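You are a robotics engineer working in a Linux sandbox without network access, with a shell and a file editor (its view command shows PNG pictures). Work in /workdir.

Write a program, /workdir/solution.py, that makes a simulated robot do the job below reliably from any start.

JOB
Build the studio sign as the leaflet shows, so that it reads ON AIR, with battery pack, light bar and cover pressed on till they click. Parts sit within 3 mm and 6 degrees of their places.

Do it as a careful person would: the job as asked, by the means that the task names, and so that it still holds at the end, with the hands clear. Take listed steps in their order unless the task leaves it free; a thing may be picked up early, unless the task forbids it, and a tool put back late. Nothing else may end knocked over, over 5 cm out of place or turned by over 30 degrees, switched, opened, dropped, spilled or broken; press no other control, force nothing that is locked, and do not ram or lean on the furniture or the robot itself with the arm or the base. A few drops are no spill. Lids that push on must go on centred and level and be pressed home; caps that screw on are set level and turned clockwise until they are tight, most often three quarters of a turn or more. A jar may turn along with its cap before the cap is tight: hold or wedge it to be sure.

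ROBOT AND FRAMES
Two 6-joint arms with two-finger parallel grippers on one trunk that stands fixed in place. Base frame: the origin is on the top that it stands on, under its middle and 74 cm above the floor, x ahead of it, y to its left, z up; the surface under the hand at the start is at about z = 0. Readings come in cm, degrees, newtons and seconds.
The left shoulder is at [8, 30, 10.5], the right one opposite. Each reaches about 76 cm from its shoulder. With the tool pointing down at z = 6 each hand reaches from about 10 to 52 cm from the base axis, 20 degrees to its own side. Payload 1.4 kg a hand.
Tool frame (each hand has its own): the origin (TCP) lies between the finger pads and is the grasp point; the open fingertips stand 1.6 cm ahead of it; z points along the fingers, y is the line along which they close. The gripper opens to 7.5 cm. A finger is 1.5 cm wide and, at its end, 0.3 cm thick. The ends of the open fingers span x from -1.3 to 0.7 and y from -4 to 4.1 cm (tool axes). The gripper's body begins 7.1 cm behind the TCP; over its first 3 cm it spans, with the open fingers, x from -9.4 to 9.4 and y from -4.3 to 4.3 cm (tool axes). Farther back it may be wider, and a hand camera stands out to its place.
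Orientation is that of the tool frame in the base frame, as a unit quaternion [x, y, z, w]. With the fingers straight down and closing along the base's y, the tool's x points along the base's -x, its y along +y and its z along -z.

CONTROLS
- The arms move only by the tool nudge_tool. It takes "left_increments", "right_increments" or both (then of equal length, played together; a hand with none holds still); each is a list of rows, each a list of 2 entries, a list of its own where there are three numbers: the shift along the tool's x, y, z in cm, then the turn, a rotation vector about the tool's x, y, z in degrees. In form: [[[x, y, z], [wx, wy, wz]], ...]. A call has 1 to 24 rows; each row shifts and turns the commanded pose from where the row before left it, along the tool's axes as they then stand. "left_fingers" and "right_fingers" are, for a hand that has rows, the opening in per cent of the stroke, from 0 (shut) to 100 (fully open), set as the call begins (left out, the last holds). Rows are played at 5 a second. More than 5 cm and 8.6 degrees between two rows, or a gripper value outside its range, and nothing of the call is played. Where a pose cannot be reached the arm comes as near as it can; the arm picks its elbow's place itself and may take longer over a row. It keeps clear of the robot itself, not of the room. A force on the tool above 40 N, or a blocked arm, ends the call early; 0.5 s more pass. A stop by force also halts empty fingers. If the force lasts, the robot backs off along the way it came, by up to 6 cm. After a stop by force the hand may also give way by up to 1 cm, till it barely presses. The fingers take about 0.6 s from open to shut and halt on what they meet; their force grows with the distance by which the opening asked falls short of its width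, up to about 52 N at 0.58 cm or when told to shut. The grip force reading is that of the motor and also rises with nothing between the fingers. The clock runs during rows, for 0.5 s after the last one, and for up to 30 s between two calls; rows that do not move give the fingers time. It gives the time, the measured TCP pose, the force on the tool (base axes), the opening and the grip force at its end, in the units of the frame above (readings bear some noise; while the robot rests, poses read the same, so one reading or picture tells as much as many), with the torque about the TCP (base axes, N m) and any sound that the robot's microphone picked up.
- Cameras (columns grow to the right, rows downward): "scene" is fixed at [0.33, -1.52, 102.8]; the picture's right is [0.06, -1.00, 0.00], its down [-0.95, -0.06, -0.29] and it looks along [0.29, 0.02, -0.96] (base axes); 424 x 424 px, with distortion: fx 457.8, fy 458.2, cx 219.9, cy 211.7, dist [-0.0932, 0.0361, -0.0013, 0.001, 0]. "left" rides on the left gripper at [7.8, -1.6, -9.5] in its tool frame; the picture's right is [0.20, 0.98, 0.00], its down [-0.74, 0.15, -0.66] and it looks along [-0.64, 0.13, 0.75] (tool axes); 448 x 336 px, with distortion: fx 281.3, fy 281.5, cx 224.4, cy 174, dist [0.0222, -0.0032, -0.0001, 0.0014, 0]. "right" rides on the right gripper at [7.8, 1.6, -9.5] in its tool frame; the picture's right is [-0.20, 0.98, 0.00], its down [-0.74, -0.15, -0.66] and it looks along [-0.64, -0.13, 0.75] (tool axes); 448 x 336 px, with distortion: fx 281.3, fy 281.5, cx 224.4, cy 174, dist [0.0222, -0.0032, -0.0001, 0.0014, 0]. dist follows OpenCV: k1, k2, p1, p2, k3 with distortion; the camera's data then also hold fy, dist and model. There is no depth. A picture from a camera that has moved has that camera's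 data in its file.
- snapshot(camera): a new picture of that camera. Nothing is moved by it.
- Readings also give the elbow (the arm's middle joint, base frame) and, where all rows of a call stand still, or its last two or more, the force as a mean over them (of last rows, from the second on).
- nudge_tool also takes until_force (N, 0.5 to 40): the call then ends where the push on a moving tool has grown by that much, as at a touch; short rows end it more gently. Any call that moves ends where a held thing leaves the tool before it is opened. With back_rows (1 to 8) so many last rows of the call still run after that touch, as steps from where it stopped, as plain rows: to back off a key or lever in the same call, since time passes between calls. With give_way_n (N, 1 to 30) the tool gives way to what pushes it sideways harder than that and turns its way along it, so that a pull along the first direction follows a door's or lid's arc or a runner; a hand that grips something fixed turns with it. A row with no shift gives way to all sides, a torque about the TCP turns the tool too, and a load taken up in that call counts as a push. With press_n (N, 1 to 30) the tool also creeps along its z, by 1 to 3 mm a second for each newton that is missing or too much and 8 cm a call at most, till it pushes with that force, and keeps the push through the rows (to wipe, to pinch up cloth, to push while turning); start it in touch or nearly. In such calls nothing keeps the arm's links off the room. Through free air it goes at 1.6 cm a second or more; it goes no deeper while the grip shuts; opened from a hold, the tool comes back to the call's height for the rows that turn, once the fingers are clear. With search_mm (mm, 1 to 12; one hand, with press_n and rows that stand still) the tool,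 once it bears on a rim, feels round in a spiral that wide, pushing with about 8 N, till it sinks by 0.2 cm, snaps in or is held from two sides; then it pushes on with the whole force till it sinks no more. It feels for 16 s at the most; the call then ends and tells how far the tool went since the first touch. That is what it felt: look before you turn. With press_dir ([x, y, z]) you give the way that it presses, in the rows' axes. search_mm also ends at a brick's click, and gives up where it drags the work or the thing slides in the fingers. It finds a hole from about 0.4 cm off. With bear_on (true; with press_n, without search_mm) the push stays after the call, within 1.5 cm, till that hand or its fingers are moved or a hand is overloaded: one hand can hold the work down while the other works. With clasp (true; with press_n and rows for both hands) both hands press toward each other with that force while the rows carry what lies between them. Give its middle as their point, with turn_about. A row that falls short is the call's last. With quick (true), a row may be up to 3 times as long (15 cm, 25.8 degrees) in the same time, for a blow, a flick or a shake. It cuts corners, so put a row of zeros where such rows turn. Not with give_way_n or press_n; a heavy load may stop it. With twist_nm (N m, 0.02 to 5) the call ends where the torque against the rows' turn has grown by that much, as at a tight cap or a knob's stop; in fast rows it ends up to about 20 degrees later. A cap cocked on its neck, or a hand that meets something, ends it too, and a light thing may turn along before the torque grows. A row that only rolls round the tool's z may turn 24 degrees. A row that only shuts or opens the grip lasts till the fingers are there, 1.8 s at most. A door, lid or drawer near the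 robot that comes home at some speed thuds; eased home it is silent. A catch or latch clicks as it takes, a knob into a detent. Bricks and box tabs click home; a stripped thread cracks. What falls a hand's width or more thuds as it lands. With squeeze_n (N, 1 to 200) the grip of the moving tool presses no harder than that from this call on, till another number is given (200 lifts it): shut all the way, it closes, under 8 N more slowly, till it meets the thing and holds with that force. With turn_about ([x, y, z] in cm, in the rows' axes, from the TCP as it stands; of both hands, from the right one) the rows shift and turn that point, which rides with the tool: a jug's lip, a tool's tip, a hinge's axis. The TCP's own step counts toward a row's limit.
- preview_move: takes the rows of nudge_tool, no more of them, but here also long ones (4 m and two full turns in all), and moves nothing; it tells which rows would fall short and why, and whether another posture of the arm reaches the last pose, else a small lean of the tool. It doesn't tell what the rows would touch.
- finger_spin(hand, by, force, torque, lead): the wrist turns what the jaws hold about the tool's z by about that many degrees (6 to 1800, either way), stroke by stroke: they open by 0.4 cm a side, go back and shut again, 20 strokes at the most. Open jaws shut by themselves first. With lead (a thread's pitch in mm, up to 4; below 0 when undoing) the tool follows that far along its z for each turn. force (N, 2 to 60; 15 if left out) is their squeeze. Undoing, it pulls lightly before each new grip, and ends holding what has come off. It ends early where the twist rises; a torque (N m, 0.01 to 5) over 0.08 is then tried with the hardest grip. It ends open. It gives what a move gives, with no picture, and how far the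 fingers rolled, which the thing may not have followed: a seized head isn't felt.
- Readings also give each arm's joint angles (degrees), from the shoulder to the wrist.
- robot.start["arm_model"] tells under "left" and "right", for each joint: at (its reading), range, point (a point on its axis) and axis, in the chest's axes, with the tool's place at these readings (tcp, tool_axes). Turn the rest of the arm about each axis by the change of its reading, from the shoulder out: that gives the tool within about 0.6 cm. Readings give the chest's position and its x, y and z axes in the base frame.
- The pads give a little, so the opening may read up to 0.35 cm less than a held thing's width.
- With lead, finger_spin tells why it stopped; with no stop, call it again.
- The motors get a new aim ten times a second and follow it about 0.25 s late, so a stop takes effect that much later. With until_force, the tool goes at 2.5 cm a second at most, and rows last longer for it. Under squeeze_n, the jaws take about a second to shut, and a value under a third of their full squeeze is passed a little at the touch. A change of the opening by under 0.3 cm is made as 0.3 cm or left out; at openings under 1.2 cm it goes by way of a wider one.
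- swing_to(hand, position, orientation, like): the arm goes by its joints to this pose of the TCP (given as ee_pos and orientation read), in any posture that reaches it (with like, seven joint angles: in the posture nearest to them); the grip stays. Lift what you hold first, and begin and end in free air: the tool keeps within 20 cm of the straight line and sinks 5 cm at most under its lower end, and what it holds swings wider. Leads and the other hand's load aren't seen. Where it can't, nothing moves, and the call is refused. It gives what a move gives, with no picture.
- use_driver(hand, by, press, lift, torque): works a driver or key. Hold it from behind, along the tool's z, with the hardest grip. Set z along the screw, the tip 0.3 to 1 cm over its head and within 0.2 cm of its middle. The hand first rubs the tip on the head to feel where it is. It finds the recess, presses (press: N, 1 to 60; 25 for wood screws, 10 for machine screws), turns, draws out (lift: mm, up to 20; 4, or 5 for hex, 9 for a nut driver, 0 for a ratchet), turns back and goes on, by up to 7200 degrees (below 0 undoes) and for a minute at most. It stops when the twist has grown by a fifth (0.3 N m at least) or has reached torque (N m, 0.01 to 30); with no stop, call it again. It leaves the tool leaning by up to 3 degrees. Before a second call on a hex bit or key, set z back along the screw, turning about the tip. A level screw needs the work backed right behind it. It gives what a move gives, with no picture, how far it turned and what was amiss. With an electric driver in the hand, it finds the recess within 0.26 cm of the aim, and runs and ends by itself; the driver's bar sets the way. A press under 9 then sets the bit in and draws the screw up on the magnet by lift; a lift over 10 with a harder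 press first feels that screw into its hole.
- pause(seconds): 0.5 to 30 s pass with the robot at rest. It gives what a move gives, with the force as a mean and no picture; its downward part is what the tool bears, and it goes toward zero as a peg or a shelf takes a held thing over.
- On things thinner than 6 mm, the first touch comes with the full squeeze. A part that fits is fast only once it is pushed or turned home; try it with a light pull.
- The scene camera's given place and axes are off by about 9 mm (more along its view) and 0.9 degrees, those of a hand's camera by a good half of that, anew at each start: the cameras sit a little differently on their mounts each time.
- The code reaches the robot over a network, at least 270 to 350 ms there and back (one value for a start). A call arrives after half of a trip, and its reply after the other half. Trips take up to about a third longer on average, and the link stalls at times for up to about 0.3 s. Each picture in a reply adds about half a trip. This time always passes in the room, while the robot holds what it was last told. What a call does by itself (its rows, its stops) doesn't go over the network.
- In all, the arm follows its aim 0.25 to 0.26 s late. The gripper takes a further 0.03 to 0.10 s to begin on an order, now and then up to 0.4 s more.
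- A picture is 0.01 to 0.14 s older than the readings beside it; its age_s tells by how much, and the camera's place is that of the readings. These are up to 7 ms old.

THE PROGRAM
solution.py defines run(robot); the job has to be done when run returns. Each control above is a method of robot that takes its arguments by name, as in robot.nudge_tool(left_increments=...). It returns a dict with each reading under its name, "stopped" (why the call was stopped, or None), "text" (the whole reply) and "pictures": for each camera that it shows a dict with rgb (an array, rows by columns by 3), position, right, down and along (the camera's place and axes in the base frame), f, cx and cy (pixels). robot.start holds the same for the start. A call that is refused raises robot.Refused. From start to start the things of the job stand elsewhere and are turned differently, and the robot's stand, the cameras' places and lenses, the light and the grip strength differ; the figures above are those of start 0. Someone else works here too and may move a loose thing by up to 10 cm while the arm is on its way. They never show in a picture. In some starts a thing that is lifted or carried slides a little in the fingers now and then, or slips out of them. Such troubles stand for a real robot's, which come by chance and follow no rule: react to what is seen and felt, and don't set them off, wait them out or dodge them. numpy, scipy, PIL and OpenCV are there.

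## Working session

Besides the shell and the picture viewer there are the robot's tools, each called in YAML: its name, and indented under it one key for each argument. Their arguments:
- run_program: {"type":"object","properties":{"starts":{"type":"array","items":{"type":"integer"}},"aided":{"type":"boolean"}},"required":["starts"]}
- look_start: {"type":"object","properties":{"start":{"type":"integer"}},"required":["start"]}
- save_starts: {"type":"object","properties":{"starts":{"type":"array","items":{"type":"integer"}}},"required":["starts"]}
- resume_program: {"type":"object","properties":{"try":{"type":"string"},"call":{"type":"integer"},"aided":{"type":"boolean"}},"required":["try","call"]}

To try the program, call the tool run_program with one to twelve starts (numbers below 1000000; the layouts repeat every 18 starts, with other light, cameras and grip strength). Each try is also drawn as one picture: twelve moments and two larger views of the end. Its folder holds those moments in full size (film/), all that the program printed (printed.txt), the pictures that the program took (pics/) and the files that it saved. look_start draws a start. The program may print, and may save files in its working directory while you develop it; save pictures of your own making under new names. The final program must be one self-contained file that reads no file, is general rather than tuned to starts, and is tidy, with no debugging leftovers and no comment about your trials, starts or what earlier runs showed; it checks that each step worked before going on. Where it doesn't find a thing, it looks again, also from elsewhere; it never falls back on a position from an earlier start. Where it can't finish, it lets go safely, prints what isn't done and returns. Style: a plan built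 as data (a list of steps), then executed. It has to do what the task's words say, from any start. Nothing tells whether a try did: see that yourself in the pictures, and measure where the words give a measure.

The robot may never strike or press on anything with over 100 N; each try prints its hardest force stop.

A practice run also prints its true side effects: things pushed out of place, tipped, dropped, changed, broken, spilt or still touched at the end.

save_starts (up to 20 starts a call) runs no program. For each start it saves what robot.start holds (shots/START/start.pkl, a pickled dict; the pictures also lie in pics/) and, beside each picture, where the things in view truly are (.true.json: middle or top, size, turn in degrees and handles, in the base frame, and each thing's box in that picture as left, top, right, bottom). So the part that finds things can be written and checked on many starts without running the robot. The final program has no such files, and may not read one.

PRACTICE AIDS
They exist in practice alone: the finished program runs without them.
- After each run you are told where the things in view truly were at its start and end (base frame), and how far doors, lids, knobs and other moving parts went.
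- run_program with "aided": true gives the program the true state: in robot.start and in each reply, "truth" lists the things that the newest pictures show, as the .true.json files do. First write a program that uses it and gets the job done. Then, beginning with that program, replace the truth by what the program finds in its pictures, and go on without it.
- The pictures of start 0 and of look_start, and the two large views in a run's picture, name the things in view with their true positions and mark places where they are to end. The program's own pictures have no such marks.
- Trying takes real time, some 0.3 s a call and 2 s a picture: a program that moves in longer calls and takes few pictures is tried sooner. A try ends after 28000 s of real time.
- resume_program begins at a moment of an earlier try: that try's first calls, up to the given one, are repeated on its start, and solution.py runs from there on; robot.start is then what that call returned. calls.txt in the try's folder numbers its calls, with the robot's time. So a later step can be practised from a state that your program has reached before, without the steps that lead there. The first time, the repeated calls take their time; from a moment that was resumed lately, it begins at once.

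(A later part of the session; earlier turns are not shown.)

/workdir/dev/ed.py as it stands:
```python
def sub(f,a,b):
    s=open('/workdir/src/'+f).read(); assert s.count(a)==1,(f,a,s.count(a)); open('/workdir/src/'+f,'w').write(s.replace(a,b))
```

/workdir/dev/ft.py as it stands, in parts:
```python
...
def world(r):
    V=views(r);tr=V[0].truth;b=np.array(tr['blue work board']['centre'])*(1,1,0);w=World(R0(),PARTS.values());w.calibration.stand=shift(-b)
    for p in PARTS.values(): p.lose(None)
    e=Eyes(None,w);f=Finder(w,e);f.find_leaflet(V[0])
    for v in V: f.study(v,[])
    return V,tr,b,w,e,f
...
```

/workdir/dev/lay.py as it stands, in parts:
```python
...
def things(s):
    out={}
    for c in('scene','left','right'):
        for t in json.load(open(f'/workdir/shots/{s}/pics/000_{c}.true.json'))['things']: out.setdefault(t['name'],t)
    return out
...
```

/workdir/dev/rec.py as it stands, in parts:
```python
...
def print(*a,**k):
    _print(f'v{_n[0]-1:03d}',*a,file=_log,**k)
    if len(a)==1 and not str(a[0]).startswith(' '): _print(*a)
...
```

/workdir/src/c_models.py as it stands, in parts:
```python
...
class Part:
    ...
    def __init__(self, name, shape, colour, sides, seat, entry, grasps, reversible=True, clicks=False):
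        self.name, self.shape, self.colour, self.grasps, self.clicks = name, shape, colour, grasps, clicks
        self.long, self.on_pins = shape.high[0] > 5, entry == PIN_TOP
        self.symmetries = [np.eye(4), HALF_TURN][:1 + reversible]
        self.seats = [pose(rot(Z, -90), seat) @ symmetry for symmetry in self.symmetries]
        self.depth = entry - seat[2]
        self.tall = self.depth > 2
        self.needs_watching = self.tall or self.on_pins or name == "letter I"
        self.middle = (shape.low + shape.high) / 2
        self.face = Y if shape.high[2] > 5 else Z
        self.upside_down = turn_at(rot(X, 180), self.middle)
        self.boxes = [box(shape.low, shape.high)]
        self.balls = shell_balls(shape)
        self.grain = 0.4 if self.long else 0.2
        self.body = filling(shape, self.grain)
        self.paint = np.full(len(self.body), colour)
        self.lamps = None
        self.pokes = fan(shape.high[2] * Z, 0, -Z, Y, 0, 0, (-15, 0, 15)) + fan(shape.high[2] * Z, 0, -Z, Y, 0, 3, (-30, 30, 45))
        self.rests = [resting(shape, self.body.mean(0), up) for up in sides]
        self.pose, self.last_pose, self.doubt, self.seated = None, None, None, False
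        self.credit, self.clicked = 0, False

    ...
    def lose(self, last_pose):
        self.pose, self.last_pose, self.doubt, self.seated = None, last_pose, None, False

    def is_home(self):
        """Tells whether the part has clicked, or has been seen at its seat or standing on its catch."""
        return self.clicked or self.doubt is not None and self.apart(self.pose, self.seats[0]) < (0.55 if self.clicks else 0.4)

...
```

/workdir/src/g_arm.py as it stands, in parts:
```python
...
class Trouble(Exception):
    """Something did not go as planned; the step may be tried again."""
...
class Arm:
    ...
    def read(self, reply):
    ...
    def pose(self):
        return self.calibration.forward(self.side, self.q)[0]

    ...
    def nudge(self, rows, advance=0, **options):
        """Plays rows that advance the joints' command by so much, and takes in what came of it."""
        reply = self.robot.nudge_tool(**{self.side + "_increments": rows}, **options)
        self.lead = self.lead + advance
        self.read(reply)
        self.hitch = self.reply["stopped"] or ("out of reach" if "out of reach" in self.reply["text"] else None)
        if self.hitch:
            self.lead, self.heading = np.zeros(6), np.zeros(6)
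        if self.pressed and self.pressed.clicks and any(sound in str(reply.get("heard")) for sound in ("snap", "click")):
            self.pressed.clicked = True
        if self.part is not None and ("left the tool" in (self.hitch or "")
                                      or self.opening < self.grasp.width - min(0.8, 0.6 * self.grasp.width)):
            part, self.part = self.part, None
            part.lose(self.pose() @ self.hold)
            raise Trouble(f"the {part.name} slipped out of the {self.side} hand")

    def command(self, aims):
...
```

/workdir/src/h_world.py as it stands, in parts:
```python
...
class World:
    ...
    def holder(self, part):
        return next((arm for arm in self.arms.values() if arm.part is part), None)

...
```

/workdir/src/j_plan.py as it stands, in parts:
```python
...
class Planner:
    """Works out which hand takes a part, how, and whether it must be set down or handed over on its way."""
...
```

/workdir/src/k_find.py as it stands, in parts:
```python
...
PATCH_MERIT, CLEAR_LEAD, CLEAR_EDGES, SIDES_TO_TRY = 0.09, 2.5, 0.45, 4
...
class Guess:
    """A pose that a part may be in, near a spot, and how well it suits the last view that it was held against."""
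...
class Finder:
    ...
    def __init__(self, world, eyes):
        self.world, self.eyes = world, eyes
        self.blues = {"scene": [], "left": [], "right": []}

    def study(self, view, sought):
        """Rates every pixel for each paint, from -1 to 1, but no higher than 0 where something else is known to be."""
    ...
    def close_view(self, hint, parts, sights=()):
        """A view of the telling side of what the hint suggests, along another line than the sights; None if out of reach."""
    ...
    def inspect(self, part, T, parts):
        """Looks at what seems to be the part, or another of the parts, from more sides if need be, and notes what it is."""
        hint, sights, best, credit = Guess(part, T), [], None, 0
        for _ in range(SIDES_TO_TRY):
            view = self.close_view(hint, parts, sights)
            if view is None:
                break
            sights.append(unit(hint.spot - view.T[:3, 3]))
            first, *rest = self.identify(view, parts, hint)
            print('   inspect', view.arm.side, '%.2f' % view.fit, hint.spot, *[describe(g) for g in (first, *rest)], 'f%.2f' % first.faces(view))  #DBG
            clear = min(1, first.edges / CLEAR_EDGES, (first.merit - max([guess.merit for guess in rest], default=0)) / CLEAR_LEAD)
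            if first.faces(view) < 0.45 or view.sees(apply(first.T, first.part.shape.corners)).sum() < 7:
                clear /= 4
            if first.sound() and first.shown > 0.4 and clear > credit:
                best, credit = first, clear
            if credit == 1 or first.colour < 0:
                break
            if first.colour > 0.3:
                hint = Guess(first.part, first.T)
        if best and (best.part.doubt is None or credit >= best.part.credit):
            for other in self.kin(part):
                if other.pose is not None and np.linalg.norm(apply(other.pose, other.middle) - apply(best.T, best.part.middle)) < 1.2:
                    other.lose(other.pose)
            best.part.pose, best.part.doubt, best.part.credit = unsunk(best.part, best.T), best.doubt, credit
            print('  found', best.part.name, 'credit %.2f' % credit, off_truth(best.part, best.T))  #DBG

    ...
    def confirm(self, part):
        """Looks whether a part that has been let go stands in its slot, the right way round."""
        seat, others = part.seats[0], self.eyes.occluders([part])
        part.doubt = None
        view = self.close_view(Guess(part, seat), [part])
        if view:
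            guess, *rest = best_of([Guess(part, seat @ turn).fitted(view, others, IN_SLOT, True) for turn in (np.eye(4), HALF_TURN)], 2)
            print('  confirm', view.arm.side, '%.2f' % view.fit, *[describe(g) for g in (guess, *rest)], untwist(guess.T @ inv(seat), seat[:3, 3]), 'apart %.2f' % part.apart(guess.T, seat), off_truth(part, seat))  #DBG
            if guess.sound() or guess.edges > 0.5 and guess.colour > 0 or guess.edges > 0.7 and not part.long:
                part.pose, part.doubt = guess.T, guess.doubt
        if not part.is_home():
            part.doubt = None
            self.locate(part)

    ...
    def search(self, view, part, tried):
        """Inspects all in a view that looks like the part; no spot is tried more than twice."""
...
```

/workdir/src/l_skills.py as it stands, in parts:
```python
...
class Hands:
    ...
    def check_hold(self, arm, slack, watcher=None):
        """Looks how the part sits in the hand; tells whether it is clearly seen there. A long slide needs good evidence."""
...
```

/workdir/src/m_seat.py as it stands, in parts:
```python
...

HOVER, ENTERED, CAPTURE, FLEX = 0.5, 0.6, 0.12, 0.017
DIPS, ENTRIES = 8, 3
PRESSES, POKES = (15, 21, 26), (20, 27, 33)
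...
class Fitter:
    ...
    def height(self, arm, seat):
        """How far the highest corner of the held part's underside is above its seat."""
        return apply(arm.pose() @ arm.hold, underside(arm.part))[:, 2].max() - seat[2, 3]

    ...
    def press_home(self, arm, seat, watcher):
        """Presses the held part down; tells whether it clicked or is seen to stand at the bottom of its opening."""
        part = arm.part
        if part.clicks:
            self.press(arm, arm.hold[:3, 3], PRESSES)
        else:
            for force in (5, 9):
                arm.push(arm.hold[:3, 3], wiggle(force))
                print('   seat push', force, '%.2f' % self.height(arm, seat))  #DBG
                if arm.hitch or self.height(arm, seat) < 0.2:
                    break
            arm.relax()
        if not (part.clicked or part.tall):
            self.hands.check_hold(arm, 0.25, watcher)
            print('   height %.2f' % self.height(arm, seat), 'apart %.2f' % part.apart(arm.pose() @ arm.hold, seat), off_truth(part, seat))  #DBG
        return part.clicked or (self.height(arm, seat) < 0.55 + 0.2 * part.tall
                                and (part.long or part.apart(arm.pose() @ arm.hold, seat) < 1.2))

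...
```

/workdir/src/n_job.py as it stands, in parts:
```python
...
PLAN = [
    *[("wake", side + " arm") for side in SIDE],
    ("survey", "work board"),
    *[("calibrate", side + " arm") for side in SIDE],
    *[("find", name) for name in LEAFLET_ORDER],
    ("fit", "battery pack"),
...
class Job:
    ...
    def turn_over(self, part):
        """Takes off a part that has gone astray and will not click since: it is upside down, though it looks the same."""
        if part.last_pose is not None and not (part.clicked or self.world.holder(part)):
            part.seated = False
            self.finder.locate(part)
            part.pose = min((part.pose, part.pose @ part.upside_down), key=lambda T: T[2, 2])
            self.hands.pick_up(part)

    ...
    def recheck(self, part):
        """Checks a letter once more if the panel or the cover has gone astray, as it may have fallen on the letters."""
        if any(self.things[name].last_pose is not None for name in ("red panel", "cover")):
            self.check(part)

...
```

```bash
cd /workdir; cat dev/sv2.py; python3 dev/sv2.py 056_start406 1 3 45 46 47 48 49 52; grep -n "def measure_held" -A32 src/i_eyes.py; grep -n "def fit_part" -A22 src/i_eyes.py
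```

```text
exec(open("/workdir/dev/common.py").read())
sc=float(sys.argv[2]);cols=int(sys.argv[3]);ims=[]
for i in sys.argv[4:]:
    d=pickle.load(open(f'/workdir/runs/{sys.argv[1]}/v{int(i):03d}.pkl','rb'));im=cv2.resize(np.ascontiguousarray(d['picture']['rgb']),None,fx=sc,fy=sc,interpolation=cv2.INTER_CUBIC)
    cv2.putText(im,f"{i} {d.get('side','')} c{d.get('call',0)}",(4,18),0,.6,(0,255,255),2);ims.append(im)
mont(ims,cols,'/workdir/v/m.png')
205:    def measure_held(self, arm, views, slack):
206-        """Where the part sits in the hand, and how well that suits the views; slack is how far (cm) it may have slid."""
207-        tool, hold = arm.pose(), arm.grasp.between_pads(arm.hold)
208-        lever = apply(hold, arm.part.middle) - (0, 0, 0.5)
209-        spread = np.diag([slack, 0.04, slack, 0.5, 1 + 8 * slack, 0.5]) ** 2
210-        J = np.kron(np.eye(2), tool[:3, :3]) @ np.block([[np.eye(3), np.radians(np.cross(np.eye(3), lever)).T],
211-                                                         [np.zeros((3, 3)), np.eye(3)]])
212-        place, fit = self.fit_part(arm.part, tool @ hold, views, J @ spread @ J.T)
213-        return inv(tool) @ place, fit
214-
215-    def in_sight(self, eye, points, skip=(), screens=()):
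216-        """The share of the points that nothing known hides from the eye."""
217-        hidden = screened(list(screens) + self.world.surroundings, points, eye)
218-        for shape, T in self.occluders(skip):
219-            hidden |= shape.hides(T, points, eye)
220-        return 1 - hidden.mean()
221-
222-    def vantages(self, arms, points, distance, dislike, skip=(), keep_clear=()):
223-        """Arms and postures that show the points, the best first; dislike rates lines of sight (unit vectors, n by 3)."""
224-        target, found = np.mean(points, 0), []
225-        for arm in arms:
226-            obstacles = self.world.obstacles() + self.world.rooted(self.world.other(arm)) + grown(keep_clear, self.world.berth())
227-            costs, postures = [], []
228-            for scale, column, row in lattice((0.75, 1, 1.25, 1.6, 2.1), (-0.2, 0, 0.2), (-0.18, -0.38)):
229-                sight = ORIENTATIONS @ arm.mount[:3, :3] @ unit((column, row, 1))
230-                T = np.tile(np.eye(4), (len(sight), 1, 1))
231-                T[:, :3, :3] = ORIENTATIONS
232-                T[:, :3, 3] = target - scale * distance * sight - ORIENTATIONS @ arm.mount[:3, 3]
233-                q = arm.joints(T)
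234-                usable = (leeway(q) > 3) & (T[:, 2, 3] > ABOVE_LOOSE_THINGS + 1.6)
235-                local = ((points - T[:, None, :3, 3]) @ ORIENTATIONS - arm.mount[:3, 3]) @ arm.mount[:3, :3]
236-                u, v = local[..., 0] / local[..., 2], local[..., 1] / local[..., 2]
237-                framed = (np.abs(u) < 0.72) & (v > -0.56) & ((v < -0.06) | (np.abs(u) < 0.15) & (v < 0.3))
197:    def fit_part(self, part, place, views, covariance):
198-        """The pose near place that best suits the views, and how well it does (0 to 1)."""
199-        others = self.occluders([part])
200-        views = [self.hide_arms(view, subject=apply(place, part.shape.points)) for view in views]
201-        motion, _, fit = match_edges(lambda motion: edge_samples(views, part.shape, place, others, motion),
202-                                     apply(place, part.middle), covariance)
203-        return counted(views, part, motion @ place, place, others), fit.mean()
204-
205-    def measure_held(self, arm, views, slack):
206-        """Where the part sits in the hand, and how well that suits the views; slack is how far (cm) it may have slid."""
207-        tool, hold = arm.pose(), arm.grasp.between_pads(arm.hold)
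208-        lever = apply(hold, arm.part.middle) - (0, 0, 0.5)
209-        spread = np.diag([slack, 0.04, slack, 0.5, 1 + 8 * slack, 0.5]) ** 2
210-        J = np.kron(np.eye(2), tool[:3, :3]) @ np.block([[np.eye(3), np.radians(np.cross(np.eye(3), lever)).T],
211-                                                         [np.zeros((3, 3)), np.eye(3)]])
212-        place, fit = self.fit_part(arm.part, tool @ hold, views, J @ spread @ J.T)
213-        return inv(tool) @ place, fit
214-
215-    def in_sight(self, eye, points, skip=(), screens=()):
216-        """The share of the points that nothing known hides from the eye."""
217-        hidden = screened(list(screens) + self.world.surroundings, points, eye)
218-        for shape, T in self.occluders(skip):
219-            hidden |= shape.hides(T, points, eye)
```

View /workdir/v/m.png

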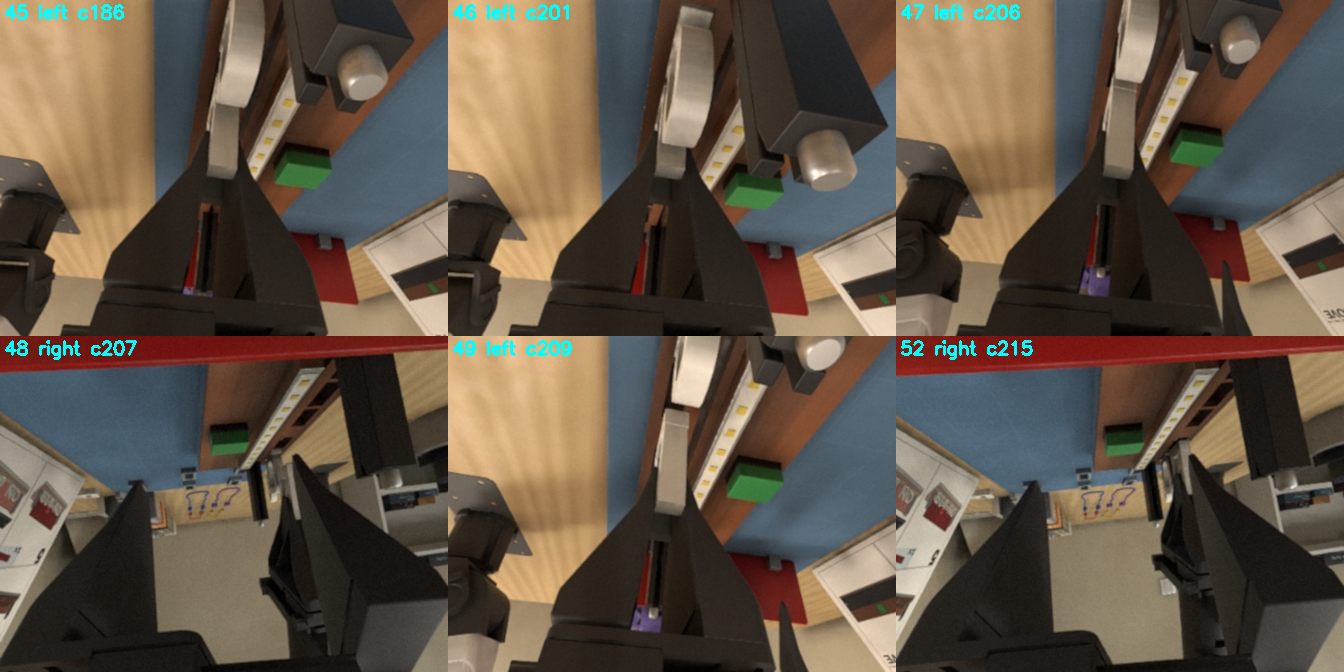

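```bash
cd /workdir; cat dev/rec.py; cat dev/cp.py; sed -n 1,135p src/i_eyes.py
```

```text
# ---- development only
import pickle,time,sys,traceback
np.set_printoptions(precision=2,suppress=True,linewidth=200)
_n=[0];TRUTH={};ROBOT=[None]
NAMES={'battery pack':'battery pack','light bar':'light bar',**{'letter '+c:c.lower()+'-shaped letter' for c in 'ONRIA'},'red panel':'red panel','cover':'sign cover'}
_View_init=View.__init__
def _init(self,picture,camera):
    _View_init(self,picture,camera);self.picture=picture
View.__init__=_init
def keep(view,tag,**more):
    p=dict(view.picture);d=dict(picture=p,T=view.T,free=np.packbits(view.free),tag=tag,fit=getattr(view,'fit',0),**more)
    pickle.dump(d,open(f'v{_n[0]:03d}.pkl','wb'));_n[0]+=1
_log=open('log.txt','w',buffering=1);_print=print
def print(*a,**k):
    _print(f'v{_n[0]-1:03d}',*a,file=_log,**k)
    if len(a)==1 and not str(a[0]).startswith(' '): _print(*a)
class Counted:
    def __init__(s,robot,n=0):
        s.robot=robot;s.n=n;s.start=robot.start;s.Refused=robot.Refused;s.last=robot.start;s.note(robot.start)
    def note(s,r):
        for t in r.get('truth',[]): TRUTH[t['name']]=dict(t,n=s.n)
    def __getattr__(s,k):
        f=getattr(s.robot,k)
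        def g(**a):
            r=f(**a);s.n+=1;s.last=r;s.note(r)
            odd=[l for l in r.get('text','').split('\n') if l.strip() and not l.startswith(('t:','left_','right_','chest ','left joints allow','right joints allow','truth','stops so far','stopped in'))]
            if (odd or r.get('stopped')) and k!='snapshot': print('    !',s.n,(r.get('stopped') or '')[:110],[o[:150] for o in odd])
            return r
        return g
def off_truth(part,T):
    t=TRUTH.get(NAMES[part.name])
    if not t or 'blue work board' not in TRUTH: return ''
    b=np.array(TRUTH['blue work board']['centre'])*(1,1,0)
    return 'truth'+'?'*(t['n']<ROBOT[0].n)+str(np.array(t['centre'])-b-apply(T,part.middle))+f" y{t['yaw']:.0f} t{t['tilt']}"
def clock(job): return f"call {ROBOT[0].n} t {ROBOT[0].last.get('t')} cpu {time.process_time():.0f}"
def _state(w): return dict(call=ROBOT[0].n,parts={p.name:p.pose for p in w.standing()},held={a.part.name:a.pose()@a.hold for a in w.arms.values() if a.part},base=w.calibration.base(),truth=dict(TRUTH),sur=w.surroundings)
_look=Eyes.look;_scene=Eyes.scene
def _rec_look(self,arm):
    v=_look(self,arm);keep(v,'look',side=arm.side,**_state(self.world));return v
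def _rec_scene(self):
    v=_scene(self);keep(v,'scene',**_state(self.world));return v
Eyes.look=_rec_look;Eyes.scene=_rec_scene
def checkpoint(job,tag):
    w=job.world
    d=dict(n=ROBOT[0].n,tag=tag,cal=w.calibration.__dict__,scene=job.eyes.scene_pose,sur=w.surroundings,blues=job.finder.blues,truth=TRUTH,parts={p.name:(p.pose,p.last_pose,p.doubt,p.seated,p.credit,p.clicked) for p in w.parts.values()},
      arms={s:dict(mount=a.mount,rest=a.rest,q=a.q,lead=a.lead,heading=a.heading,hold=a.hold,opening=a.opening,part=a.part and a.part.name,grasp=a.grasp and a.grasp.__dict__) for s,a in w.arms.items()})
    pickle.dump(d,open(f'cp_{ROBOT[0].n:04d}.pkl','wb'))
def restore(job,d):
    w=job.world;w.calibration.__dict__.update(d['cal']);job.eyes.scene_pose=d['scene'];w.surroundings=d['sur'];job.finder.blues=d['blues'];TRUTH.update(d['truth'])
    for n,x in d['parts'].items(): p=w.parts[n];p.pose,p.last_pose,p.doubt,p.seated,p.credit,p.clicked=x[:6]
    for s,x in d['arms'].items():
        a=w.arms[s];a.__dict__.update(x);a.part=w.parts.get(x['part'])
        if x['grasp']: a.grasp=Grasp.__new__(Grasp);a.grasp.__dict__.update(x['grasp'])
_fit=Job.fit;_job_init=Job.__init__;_run=run;_seat=Fitter.seat;JOB=[None];RESUME=[None]
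def _rec_fit(self,part): checkpoint(self,part.name);return _fit(self,part)
def _rec_seat(self,arm,seat): print('  seat at call',ROBOT[0].n);checkpoint(JOB[0],arm.part.name);return _seat(self,arm,seat)
def _rec_init(self,robot):
    _job_init(self,robot);JOB[0]=self
    if RESUME[0]: restore(self,RESUME[0])
Job.fit=_rec_fit;Job.__init__=_rec_init;Fitter.seat=_rec_seat
def run(robot):
    ROBOT[0]=robot=Counted(robot)
    if CPS and robot.start.get('t',0)>5:
        d=RESUME[0]=min(CPS,key=lambda d:sum(np.abs(np.delete(robot.start[s+'_joint angles'],2)-d['arms'][s]['q']).sum() for s in SIDE));robot.n=d['n']
        del PLAN[:PLAN.index(('fit',d['tag']))]
    try: _run(robot)
    except Exception: print(traceback.format_exc())
    print('end',clock(None))
_follow=Arm.follow;_moves=open('moves.txt','w',buffering=1)
def _rec_follow(self,postures,*a,**k):
    q0,h0,l0=self.q,self.heading,self.lead;r=_follow(self,postures,*a,**k);R=self.reply;s=self.side
    _moves.write(repr([self.robot.n if hasattr(self.robot,'n') else 0,s,len(postures),int(k.get('touching',0))]+[np.round(x,3).tolist() for x in (q0,postures[-1],self.q,h0,self.heading,l0,self.lead,R[s+'_force'],R[s+'_wrist_torque'])])+'\n');return r
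Arm.follow=_rec_follow
def describe(g): return f"| {g.part.name.split()[-1]} up{g.T[2,:3].round(2)} m{g.merit:.1f} e{g.edges:.2f} c{g.colour:.2f} s{g.shown:.2f}"
"""load a checkpoint: job=load_cp(path)"""
exec(open('/workdir/dev/common.py').read())
class R0:
    start=pickle.load(open('/workdir/shots/0/start.pkl','rb'))
def load_cp(path):
    d=pickle.load(open(path,'rb'));job=Job(R0());w=job.world
    w.calibration.__dict__.update(d['cal']);job.eyes.scene_pose=d['scene'];w.surroundings=list(NEIGHBOURS)+d['sur'][-1:];job.finder.blues=d['blues']
    for n,x in d['parts'].items(): p=w.parts[n];p.pose,p.last_pose,p.doubt,p.seated=x[:4]
    for s,x in d['arms'].items():
        a=w.arms[s];a.__dict__.update(x);a.part=w.parts.get(x['part'])
        if x['grasp']: a.grasp=Grasp.__new__(Grasp);a.grasp.__dict__.update(x['grasp'])
    return job,d


# ---------------------------------------------------------------- looking

def corners(obstacle):
    T, half = obstacle
    return apply(T, lattice(*[(-h, h) for h in half]))


def ramp(values, no, yes):
    return np.clip(2 * (values - no) / (yes - no) - 1, -1, 1)


def tints(rgb):
    """Warmth, greenness and lightness, on a log scale."""
    r, g, b = np.moveaxis(np.log(rgb + 4), -1, 0)
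    return np.stack([r - b, g - (r + b) / 2, (r + g + b) / 3], -1)


def find_board(view):
    """The pose, in the frame of the view, of the board: in any light the coolest large thing. None if it is not seen.

    Much of it may be hidden, so other colours count for little against it.
    """
    xs, ys = np.arange(-5, 80, 0.5), np.arange(-85, 85, 0.5)
    pixels = view.project(lattice(xs, ys, [BOARD_TOP])).reshape(len(xs), len(ys), 2)
    (warm, green, _), shown = np.moveaxis(view.lookup(tints(view.rgb), pixels), -1, 0), view.lookup(view.free, pixels)
    blue = np.minimum(ramp(warm - np.percentile(warm[shown], 6), 0.36, 0.16), ramp(green, -0.2, -0.1))
    top_view = (np.maximum(blue, -0.25) * shown).astype(np.float32)
    best = (1000, None)
    for turn in range(-20, 21, 2):
        local = lattice(np.arange(-22, 22.1, 0.5), np.arange(-42, 42.1, 0.5), [0]) @ rot(Z, turn)
        beyond = (np.abs(local[:, :2]) - BOARD_HALF).max(1)
        plinth = (np.abs(local[:, :2] - (PLINTH_X, 0)) < PLINTH_HALF).all(1)
        template = np.where(plinth, -1, np.where(beyond < 0, 1, -1.0 * (beyond < 3))).reshape(89, 169)
        match = cv2.matchTemplate(top_view, template.astype(np.float32), cv2.TM_CCORR)
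        i, j = np.unravel_index(match.argmax(), match.shape)
        if match[i, j] > best[0]:
            best = (match[i, j], pose(rot(Z, turn), (xs[i] + 22, ys[j] + 42, 0)))
    return best[1]


def unhidden(view, points, others):
    """Which of the points the view shows, with the others (shape, pose) in the way."""
    return view.sees(points) & ~np.any([shape.hides(T, points, view.T[:3, 3]) for shape, T in others], 0)


def ripple(view, part, T, others):
    """How much yellower than half a lamp's pitch to either side the points of the lamp face are, and which of them show.

    There are eight rows of points to a pitch. The first and the last lie where the next lamp would, beyond the ends.
    """
    face = apply(T, part.lamps)
    pixels, shown = view.project(face), unhidden(view, face.reshape(-1, 3), others).reshape(face.shape[:2])
    yellow, pitch = tints(view.lookup(view.rgb, pixels)) @ (0.75, 0.5, 0), np.linalg.norm(pixels[8:] - pixels[:-8], axis=2)
    shown = shown[:-8] & shown[4:-4] & shown[8:] & (pitch > 5) & (T[:3, 2] @ unit(view.T[:3, 3] - T[:3, 3]) > 0.4)
    return (yellow[4:-4] - np.maximum(yellow[:-8], yellow[8:])) * shown / np.clip(pitch / 14, 0.3, 1), shown


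def glow(view, part, T, others):
    """Whether the face that should carry the part's lamps shows them (1), does not (-1) or cannot be seen (0)."""
    if part.lamps is None:
        return 0
    rises, shown = [rows[8:-8] for rows in ripple(view, part, T, others)]
    wave = np.abs(np.exp(0.25j * np.pi * np.arange(len(rises))) @ rises) / np.maximum(shown.sum(0), 16)
    return ramp(wave.max(), 0.025, 0.07) * (shown.sum(0).max() >= 16)


def counted(views, part, T, expected, others):
    """A fitted pose, set right along the light bar, which looks much the same wherever it is slid to.

    Without its lamps in sight it stays where it was expected. With them it goes to the nearest lamp,
    or to the next if one more shows beyond an end.
    """
    if part.lamps is None:
        return T
    slid = (apply(inv(expected) @ T, part.middle) - part.middle)[0]
    if max(glow(view, part, T, others) for view in views) < 0.5:
        return T @ shift(-slid, 0, 0)
    T = T @ shift(-LAMP_PITCH * round(slid / LAMP_PITCH), 0, 0)
    first, last = np.max([ripple(view, part, T, others)[0][[0, -1], 3:-3].max(1) for view in views], 0)
    print('  ends %.2f %.2f slid %.2f' % (first, last, slid))  #DBG
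    return T @ shift(LAMP_PITCH * (int(last > 0.28) - int(first > 0.28)), 0, 0)


def tool_orientations():
    return np.array([rot(Z, turn) @ rot(Y, pitch) @ rot(X, roll) @ DOWN
                     for turn in range(0, 360, 15) for pitch in range(-42, 43, 12) for roll in range(-40, 41, 20)])


ORIENTATIONS = tool_orientations()
SURPRISE = np.diag([0.2, 0.2, 0.2, 0.25, 0.25, 0.25]) ** 2


class Eyes:
    """Takes pictures, ties them to the site and finds places to look from."""

    def __init__(self, robot, world):
        self.robot, self.world = robot, world
        self.scene_pose = None

    def picture(self, camera):
        return View(self.robot.snapshot(camera=camera)["pictures"][camera], camera)

    def occluders(self, skip=()):
        return [(SITE, np.eye(4))] + [(part.shape, part.pose) for part in self.world.standing(skip)] + [
            (arm.part.shape, arm.pose() @ arm.hold) for arm in self.world.arms.values()
            if arm.part is not None and arm.part not in skip]

    def hide_arms(self, view, grow=2, subject=None):
        """Masks the arms in a view; given the points of a subject, only those links that stand before it."""
        view.free, view.ridge_maps = view.frame, {}
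        for arm in self.world.arms.values():
            if arm is not view.arm:
                boxes = arm.boxes()
                hulls = [apply(arm.pose(), hull) for hull in finger_hulls(arm.opening)] + [
                    corners(b) for b in boxes[:4] + boxes[7:] if subject is None or screened([b], subject, view.T[:3, 3]).any()]
                view.free = view.free & ~cover(view, hulls, grow)
        return view

    def hidden_by(self, arm, q):
        """The share of the table before the robot that an arm would hide from the scene camera."""
        table = lattice(np.arange(14, 56, 3), np.arange(-45, 46, 3), [1])
        return screened(arm.boxes(q), table, np.array(self.robot.start["pictures"]["scene"]["position"])).mean()

    def match_site(self, view, pivot, covariance):
        others = self.occluders()[1:]
        return match_edges(lambda motion: edge_samples([view], SITE, np.eye(4), [(shape, motion @ T) for shape, T in others],
                                                       motion), pivot, covariance)

    def find_site(self):
        """Finds the board in the scene picture, and from it where the robot stands."""
        view = self.hide_arms(self.picture("scene"), 4)
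        board = find_board(view)
        if board is None:
```

```bash
cd /workdir; cat > dev/hs.py <<'E'
import glob,re,numpy as np
rows=[]
for f in sorted(glob.glob('runs/0[45]*_start*/log.txt')):
    if int(f[5:8])<48: continue
    L=open(f).read().split('\n');part=''
    for i,l in enumerate(L):
        m=re.search(r'== (fit|check|latch) (.*) call',l)
        if m: part=m.group(2)
        m=re.search(r'height (\S+) apart (\S+)',l)
        if m:
            h=[x for x in L[max(0,i-4):i] if ' hold ' in x][-1]
            d=re.search(r'fit (\S+) \[(.*?)\]',h);dv=np.array(d.group(2).split(),float)
            nxt=next((x for x in L[i+1:i+8] if 'confirm' in x or ' dip ' in x or 'hover' in x or '==' in x),'')
            ok=re.search(r'apart (\S+)',nxt)
            rows.append((f[5:17],l[:4],part,float(m.group(1)),float(m.group(2)),float(d.group(1)),dv,ok.group(1) if ok else 'retry', 'wide' if any('narrow' in x for x in L[i-3:i]) else ''))
print(len(rows))
for r in rows:
    if abs(r[3])>0.4 or r[4]>0.6 or np.abs(r[6][:3]).max()>0.5 or r[7]=='retry' or float(r[7])>0.45: print(*r)
E
python3 dev/hs.py
```

```text
308
048_start551 v062 light bar 0.78 1.39 0.61 [-1.49  0.01  0.85 -0.   -2.33 -0.1 ] retry 
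048_start551 v115 letter A -0.56 1.21 0.53 [ 0.41  0.15  0.13 -0.53  0.84  0.51] retry 
049_start320 v038 light bar 0.17 1.7 0.81 [ 1.46 -0.04 -0.74  0.02  0.39  0.  ] 0.11 
049_start322 v076 letter A 1.04 1.08 0.73 [ 0.18 -0.04 -0.41  0.03  2.23 -0.17] retry 
049_start323 v034 light bar 0.82 0.84 0.67 [ 0.02  0.   -0.04 -0.01 -1.01  0.32] retry 
049_start323 v040 light bar 0.85 0.87 0.75 [-0.07 -0.01  0.13 -0.1  -1.11  0.01] retry 
049_start323 v046 light bar 0.76 1.71 0.73 [-1.54  0.    0.41 -0.05 -0.64 -0.05] retry 
049_start324 v055 letter R 0.45 0.5 0.52 [ 0.   -0.   -0.14  0.13 -2.1   0.11] 0.19 wide
049_start328 v095 letter A 0.46 0.48 0.55 [-0.02  0.    0.03  0.04  0.33  0.04] 0.24 
049_start329 v049 letter N -0.46 0.94 0.8 [ 0.53  0.03  0.53 -0.22 -3.4  -0.06] 0.05 wide
049_start329 v068 letter I 0.56 0.57 0.6 [ 0.02 -0.   -0.11 -0.21 -0.89 -0.14] retry 
049_start329 v074 letter I 0.51 0.52 0.59 [ 0.01  0.01 -0.03 -0.15 -0.03 -0.02] 0.14 
050_start326 v031 light bar 0.58 0.58 0.78 [ 0.1   0.1  -0.11  0.37 -0.02  1.42] retry 
050_start327 v034 light bar 0.11 1.74 0.78 [ 1.7   0.01 -0.43 -0.18  1.47 -0.32] 0.12 
050_start334 v080 letter N 0.43 0.86 0.59 [ 0.57  0.05 -0.46 -0.31  1.89 -0.12] 0.11 wide
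050_start337 v111 letter N -0.43 0.95 0.68 [ 0.76  0.01  0.37 -0.19 -0.45 -0.02] 0.10 wide
051_start340 v037 light bar 0.44 0.49 0.68 [-0.   -0.    0.01 -0.15 -0.5  -0.19] 0.11 
051_start341 v075 letter I 0.47 0.58 0.58 [ 0.2  -0.06 -0.27  0.1   2.36 -0.23] 0.11 
051_start346 v034 light bar 0.9 1.33 0.84 [-1.4  -0.    0.73 -0.06 -2.79 -0.11] retry 
051_start347 v048 letter N -0.45 0.96 0.69 [ 0.75  0.03  0.43 -0.48 -1.39 -0.03] 0.10 wide
051_start349 v050 light bar 0.58 0.61 0.92 [-0.06  0.   -0.09  0.11 -0.61  0.03] retry 
051_start349 v056 light bar 0.26 1.71 0.79 [ 1.47  0.   -0.79 -0.06 -0.02  0.09] 0.14 
051_start351 v030 light bar -0.03 0.09 0.86 [ 0.02  0.02  0.03 -0.42 -0.69  0.1 ] retry 
056_start400 v052 letter N -0.57 1.66 0.65 [ 1.22  0.04  0.47 -0.45 -2.53  0.02] retry wide
056_start400 v058 letter N -0.05 0.31 0.61 [ 0.01 -0.04 -0.03  0.2   0.06 -0.04] 3.59 
056_start405 v045 letter N -0.66 0.92 0.51 [ 0.65  0.03  0.67 -0.33  0.67 -0.1 ] 0.11 wide
056_start406 v046 letter N -0.64 1.56 0.68 [ 1.31  0.06  0.48 -0.34 -0.2   0.14] retry wide
056_start406 v052 letter N -0.38 0.86 0.64 [-0.15  0.01 -0.3  -0.23 -3.17  0.14] 3.91 wide
056_start410 v046 light bar 0.98 1.51 0.69 [ 1.55 -0.01 -0.75  0.66  2.47 -0.04] retry 
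056_start411 v036 light bar 0.9 0.99 0.81 [ 0.06 -0.02 -0.21  0.59  3.05  0.11] retry 
056_start411 v042 light bar 0.94 1.06 0.64 [ 0.09  0.   -0.14  0.31  3.98 -0.33] retry 
```

```bash
cd /workdir; grep -n -A112 "== fit red panel" runs/056_start406/log.txt | cut -c1-170 | head -118
```

```text
244:v101 == fit red panel call 392 t None cpu 97
245-v102  pick right seat 3.7 0.4 [ 0.5   0.   -0.87] 848.5
246-v103    sight 0.92 | panel up[-0.   -0.07  1.  ] m9.8 e0.67 c0.56 s0.38 [-0.02  0.18 -0.04 -0.42  0.13 -0.35] 
247-v103   closed 0.4 0.32 [ 0.12 -0.03  0.14 -0.03  0.43 -0.09]
248-v103  move right seat 2.5 [ 0.5   0.   -0.87] 865.9
249-v103   seat at call 400
250-v105   narrow 0.26 wide 0.44 0.25
251-v105   hold 0.78 0.66 fit 0.44 [ 0.86  0.12  1.16 -0.21  2.2   0.6 ] 
252-v107   narrow 0.56 wide 0.60 0.25
253-v107   hold 0.77 0.68 fit 0.60 [ 0.89 -0.6   0.47  3.02  1.25 -0.99] 
254-v107      hover [-0.24  0.09  0.52 -0.11  0.06  2.96]
255-v107      touch [-0.33  0.01 -0.05 -0.2  -0.03  2.4 ]
256-v107      rub 0 [-0.4   0.25 -0.22 -0.26  0.12  2.26] w 0.40 F 3.0 [0. 0. 0. 0. 0. 0.]
257-v107      rub 0 [-0.54  0.77 -0.72 -0.35 -0.1   2.09] w 0.14 F 3.6 [ 0.12 -0.26  0.    0.12  0.    0.  ]
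258-v107   entered False 892.4 
259-v109   hold 0.77 0.65 fit 0.58 [-0.08  0.09  0.07 -0.75 -0.17  0.16] 
260-v111   hold 0.77 0.65 fit 0.64 [ 0.03 -0.   -0.03 -0.04  0.25 -0.16] 
261-v111      hover [-0.15 -0.13  0.63 -0.03 -0.07  2.95]
262-v111      touch [-0.14 -0.17  0.04 -0.02 -0.12  2.38]
263-v111      rub 0 [ 0.01 -0.13 -0.28  0.12 -0.15  1.91] w 0.40 F 3.0 [0. 0. 0. 0. 0. 0.]
264-v111      rub 0 [ 0.1  -0.   -0.69  0.21 -0.43  1.51] w 0.53 F 3.6 [-0.08  0.13  0.   -0.08  0.    0.  ]
265-v111      hover [ 0.14 -0.11 -1.08  0.21 -0.09  0.72]
266-v111      touch [ 0.4  -0.01 -0.96  0.42  0.19 -0.06]
267-v111      rub 1 [ 0.62  0.07 -0.95  0.63  0.19 -0.32] w 0.40 F 1.1 [0. 0. 0. 0. 0. 0.]
268-v111      rub 1 [ 0.9  -0.08 -0.99  0.92  0.73 -0.85] w 0.16 F 1.3 [ 0.    0.    0.    0.   -0.24  0.  ]
269-v111   entered False 914.9 
270-v113   hold 0.76 0.66 fit 0.65 [-0.6   0.13  0.32 -0.99 -4.62 -0.22] 
271-v115   hold 0.77 0.67 fit 0.66 [-0.01  0.04  0.01 -0.23 -0.01  0.18] 
272-v115      hover [-0.2  -0.06  0.53 -0.07 -0.15  2.94]
273-v115      touch [-0.2  -0.04  0.02 -0.07 -0.08  2.47]
274-v115      rub 0 [-0.19 -0.04 -0.34 -0.07 -0.13  1.97] w 0.40 F 3.0 [0. 0. 0. 0. 0. 0.]
275-v115      rub 0 [-0.28  0.24 -0.62 -0.1  -0.25  2.2 ] w 0.40 F 3.6 [0.02 0.   0.   0.02 0.   0.  ]
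276-v115      hover [-0.07  0.12 -1.14  0.03  0.09  1.01]
277-v115      touch [ 0.31  0.12 -1.08  0.34  0.19  0.11]
278-v115      rub 1 [ 0.58  0.19 -1.15  0.6   0.31 -0.28] w 0.40 F 1.1 [0. 0. 0. 0. 0. 0.]
279-v115      rub 1 [ 0.73  0.15 -1.2   0.75  0.9  -0.68] w 0.19 F 1.3 [ 0.    0.    0.    0.   -0.21  0.  ]
280-v115   entered False 937.8 
281-v115 fit red panel: the red panel did not go into its place
282:v115 == fit red panel call 446 t 940.3 cpu 107
283-v115  move right seat 3.7 [ 0.5   0.   -0.87] 940.3
284-v115   seat at call 446
285-v117   hold 0.80 0.63 fit 0.69 [-0.42  0.16  0.16 -0.73 -3.34  0.61] 
286-v119   hold 0.79 0.63 fit 0.70 [ 0.02  0.   -0.    0.05 -0.18 -0.01] 
287-v119      hover [-0.15 -0.04  0.56 -0.03 -0.02  2.9 ]
288-v119      touch [-0.36 -0.07 -0.08 -0.22 -0.03  2.42]
289-v119      rub 0 [-0.34 -0.05 -0.38 -0.21 -0.12  2.05] w 0.40 F 3.0 [0. 0. 0. 0. 0. 0.]
290-v119      rub 0 [-0.38  0.09 -0.68 -0.2  -0.4   2.18] w 0.48 F 3.6 [0.1  0.08 0.   0.1  0.   0.  ]
291-v119      hover [-0.27 -0.04 -1.18 -0.16 -0.12  1.01]
292-v119      touch [ 0.29  0.02 -1.18  0.32  0.06 -0.09]
293-v119      rub 1 [ 0.35 -0.01 -1.17  0.37  0.04 -0.23] w 0.40 F 1.1 [0. 0. 0. 0. 0. 0.]
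294-v119      rub 1 [ 0.51 -0.17 -1.29  0.52  0.34 -0.75] w 0.40 F 1.4 [ 0.  0.  0.  0. -0.  0.]
295-v119   entered True 965.9 
296-v119    lower 5.5 5.77
297-v119    lower 3 3.08
298-v119    lower 1.5 1.68
299-v119    lower -0.3 0.03
300-v119    seat push 5 -0.00
301-v120   confirm right 0.71 | panel up[ 0. -0.  1.] m20.1 e0.50 c0.88 s0.70 [   0.01    0.02   -0.07    0.16    0.24 -179.96] apart 0.11 
302-v120 == fit cover call 474 t None cpu 110
303-v121  pick right seat 2.9 5.4 [ 0.26  0.   -0.97] 989.2
304-v122    sight 0.99 | cover up[-0.  0.  1.] m31.6 e0.93 c0.98 s0.40 [ 0.23 -0.01 -0.09  0.07  0.36 -0.13] 
305-v122   closed 5.4 5.36 [ 0.    0.07  0.12 -0.04  0.11  0.45]
306-v122  move right seat 1.8 [ 0.26  0.   -0.97] 1005.3
307-v122   seat at call 482
308-v124   hold 0.98 0.60 fit 0.80 [ 0.29 -0.   -0.15 -1.39 -0.14 -0.11] 
309-v126   hold 0.91 0.60 fit 0.80 [-0.02 -0.    0.03  0.42 -0.04 -0.12] 
310-v126      hover [-0.03  0.03  0.45  0.02 -0.14  2.07]
311-v126      touch [-0.29  0.12  0.15 -0.23  0.11  1.92]
312-v126      rub 0 [-0.23  0.15 -0.03 -0.17  0.13  1.72] w 0.40 F 2.2 [0. 0. 0. 0. 0. 0.]
313-v126      rub 0 [ 0.04  0.43 -0.07  0.1   0.18  1.64] w 0.34 F 2.2 [-0.02 -0.09  0.    0.    0.    0.  ]
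314-v126      rub 0 [-0.14 -0.28 -0.17 -0.09  0.1   1.45] w 0.31 F 2.2 [-0.01 -0.06  0.    0.    0.    0.  ]
315-v126      rub 0 [-0.07 -0.   -0.63 -0.01 -0.15  1.24] w 0.48 F 2.2 [0.15 0.03 0.   0.   0.   0.  ]
316-v126      hover [-0.08 -0.12 -0.6  -0.04 -0.01  0.85]
317-v126      touch [-0.08 -0.12 -0.77 -0.07 -0.2  -0.14]
318-v126      rub 1 [-0.04 -0.19 -0.77 -0.04 -0.19 -0.32] w 0.40 F 1.3 [0. 0. 0. 0. 0. 0.]
319-v126      rub 1 [ 0.   -0.16 -0.77  0.   -0.02 -0.55] w 0.53 F 1.6 [0.   0.   0.   0.   0.13 0.  ]
320-v126   entered True 1036.8 
321-v126    press 15 False [-8.48 -0.   10.85] [3.1, 2.1, 15.6]
322-v126     ! 503  ['heard: snap']
323-v126    press 21 True [-8.58 -0.08 10.7 ] [2.3, 0.8, 22.0]
324-v126 == latch cover call 506 t 1046.4 cpu 115
325-v126 == turn_over cover call 506 t 1046.4 cpu 115
326-v126 == fit cover call 506 t 1046.4 cpu 115
327-v126 == latch cover call 506 t 1046.4 cpu 115
328-v126 == recheck letter O call 506 t 1046.4 cpu 115
329-v127   confirm left 0.69 | O up[-0. -0.  1.] m8.4 e0.61 c0.92 s0.86 [ -0.05   0.02   0.13  -0.2    0.27 179.8 ] apart 0.15 
330-v128 == recheck letter N call 511 t None cpu 115
331-v129   confirm left 0.61 | N up[0.01 0.   1.  ] m8.7 e0.73 c0.67 s0.88 | N up[-0.01 -0.02  1.  ] m1.4 e0.47 c0.04 s0.91 [-0.01 -0.    0.13 -0.29 -0.27 -0.38] apart 0.
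332-v130 == recheck letter R call 514 t None cpu 116
333-v131   confirm left 0.62 | R up[0.01 0.01 1.  ] m10.2 e0.68 c0.95 s0.89 | R up[-0.02 -0.    1.  ] m-1.8 e0.22 c0.18 s0.74 [-0.06 -0.02  0.14 -0.38 -0.4  -0.39] apart 
334-v132 == recheck letter I call 517 t None cpu 117
335-v133   confirm left 0.60 | I up[-0.  0.  1.] m7.6 e0.68 c0.91 s0.83 [-0.01  0.01  0.13  0.12 -0.21  0.03] apart 0.14 
336-v134 == recheck letter A call 520 t None cpu 117
337-v135   confirm left 0.66 | A up[0.   0.01 1.  ] m6.6 e0.78 c0.13 s0.85 [ 0.02  0.02  0.07 -0.01 -0.76  0.2 ] apart 0.10 
338-v136 == park left arm call 523 t None cpu 118
339-v136 == park right arm call 526 t 1089.4 cpu 118
340-v136 The sign is built.
341-v136 end call 527 t 1091.1 cpu 118
```

```bash
cd /workdir; cp -r src src_bak_2040; sed -n 85,125p src/c_models.py; cat > /tmp/e.py <<'E'
exec(open('/workdir/dev/ed.py').read())
sub('c_models.py','''        self.pose, self.last_pose, self.doubt, self.seated = None, None, None, False
''','''        self.pose, self.last_pose, self.doubt, self.seated, self.dropped = None, None, None, False, False
''')
sub('g_arm.py','''            part.lose(self.pose() @ self.hold)
''','''            part.lose(self.pose() @ self.hold)
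            part.dropped = True
''')
sub('n_job.py','''            if not part.is_home():
                raise Trouble(f"the {part.name} is not in its place")''','''            if not part.is_home():
                part.dropped = True
                raise Trouble(f"the {part.name} is not in its place")''')
sub('n_job.py','''        """Takes off a part that has gone astray and will not click since: it is upside down, though it looks the same."""
        if part.last_pose is not None and not (part.clicked or self.world.holder(part)):''','''        """Takes off a part that was dropped and will not click since: it is upside down, though it looks the same."""
        if part.dropped and not (part.clicked or self.world.holder(part)):''')
sub('n_job.py','''        """Checks a letter once more if the panel or the cover has gone astray, as it may have fallen on the letters."""
        if any(self.things[name].last_pose is not None for name in ("red panel", "cover")):''','''        """Checks a letter once more if the panel or the cover was dropped, as it may have fallen on the letters."""
        if self.things["red panel"].dropped or self.things["cover"].dropped:''')
sub('m_seat.py','''            self.hands.check_hold(arm, 0.25, watcher)
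            print('   height''','''            hold = arm.hold
            self.hands.check_hold(arm, 0.25, watcher)
            if self.height(arm, seat) < BELOW_THE_FLOOR:
                arm.hold = hold
            print('   height''')
sub('m_seat.py','''HOVER, ENTERED, CAPTURE, FLEX = 0.5, 0.6, 0.12, 0.017
''','''HOVER, ENTERED, CAPTURE, FLEX, BELOW_THE_FLOOR = 0.5, 0.6, 0.12, 0.017, -0.3
''')
sub('k_find.py','''        self.blues = {"scene": [], "left": [], "right": []}
''','''        self.blues = {"scene": [], "left": [], "right": []}
        self.in_vain = []
''')
sub('k_find.py','''        """Looks at what seems to be the part, or another of the parts, from more sides if need be, and notes what it is."""
        hint, sights, best, credit = Guess(part, T), [], None, 0
        for _ in range(SIDES_TO_TRY):
            view = self.close_view(hint, parts, sights)
''','''        """Looks at what seems to be the part, or another of the parts, from more sides if need be, and notes what it is.

        Lines of sight along which nothing was made out are avoided when the same spot is inspected again.
        """
        hint, sights, best, credit = Guess(part, T), [], None, 0
        useless = [sight for spot, sight in self.in_vain if np.linalg.norm(spot - hint.spot) < 2.5]
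        for _ in range(SIDES_TO_TRY):
            view = self.close_view(hint, parts, useless + sights)
''')
sub('k_find.py','''            if credit == 1 or first.colour < 0:
''','''            if credit == 1 or first.colour < -0.3:
''')
sub('k_find.py','''        if best and (best.part.doubt is None or credit >= best.part.credit):
''','''        if best is None:
            self.in_vain += [(hint.spot, sight) for sight in sights]
        elif best.part.doubt is None or credit >= best.part.credit:
''')
E
python3 /tmp/e.py
cat > dev/dragt.py <<'E'

_drag=Planner.drag;_dr=set()
def _forced(self,part,picks):
    if part.name in _dr: return _drag(self,part,picks)
    _dr.add(part.name);return _drag(self,part,[])
Planner.drag=_forced
del PLAN[PLAN.index(('check','letter O')):]
E
python3 dev/mk.py dragt
```

```text
        self.symmetries = [np.eye(4), HALF_TURN][:1 + reversible]
        self.seats = [pose(rot(Z, -90), seat) @ symmetry for symmetry in self.symmetries]
        self.depth = entry - seat[2]
        self.tall = self.depth > 2
        self.needs_watching = self.tall or self.on_pins or name == "letter I"
        self.middle = (shape.low + shape.high) / 2
        self.face = Y if shape.high[2] > 5 else Z
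        self.upside_down = turn_at(rot(X, 180), self.middle)
        self.boxes = [box(shape.low, shape.high)]
        self.balls = shell_balls(shape)
        self.grain = 0.4 if self.long else 0.2
        self.body = filling(shape, self.grain)
        self.paint = np.full(len(self.body), colour)
        self.lamps = None
        self.pokes = fan(shape.high[2] * Z, 0, -Z, Y, 0, 0, (-15, 0, 15)) + fan(shape.high[2] * Z, 0, -Z, Y, 0, 3, (-30, 30, 45))
        self.rests = [resting(shape, self.body.mean(0), up) for up in sides]
        self.pose, self.last_pose, self.doubt, self.seated = None, None, None, False
        self.credit, self.clicked = 0, False

    def is_known(self):
        """Tells whether the part has been seen from close by, and clearly enough to tell it from all others."""
        return self.doubt is not None and self.credit >= 1

    def lose(self, last_pose):
        self.pose, self.last_pose, self.doubt, self.seated = None, last_pose, None, False

    def is_home(self):
        """Tells whether the part has clicked, or has been seen at its seat or standing on its catch."""
        return self.clicked or self.doubt is not None and self.apart(self.pose, self.seats[0]) < (0.55 if self.clicks else 0.4)

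    def apart(self, A, B):
        """How far the corners of the part lie apart in two poses, its symmetry allowed for."""
        return min(np.linalg.norm(apply(A @ symmetry, self.shape.corners) - apply(B, self.shape.corners), axis=1).max()
                   for symmetry in self.symmetries)


def squarish(rx, low, high, power, n):
    c, s = np.array(oval(0, 0, 1, 1, n=n)).T
    return list(zip(rx * np.sign(c) * np.abs(c) ** power, (low + high + (high - low) * np.sign(s) * np.abs(s) ** power) / 2))


calls []
```

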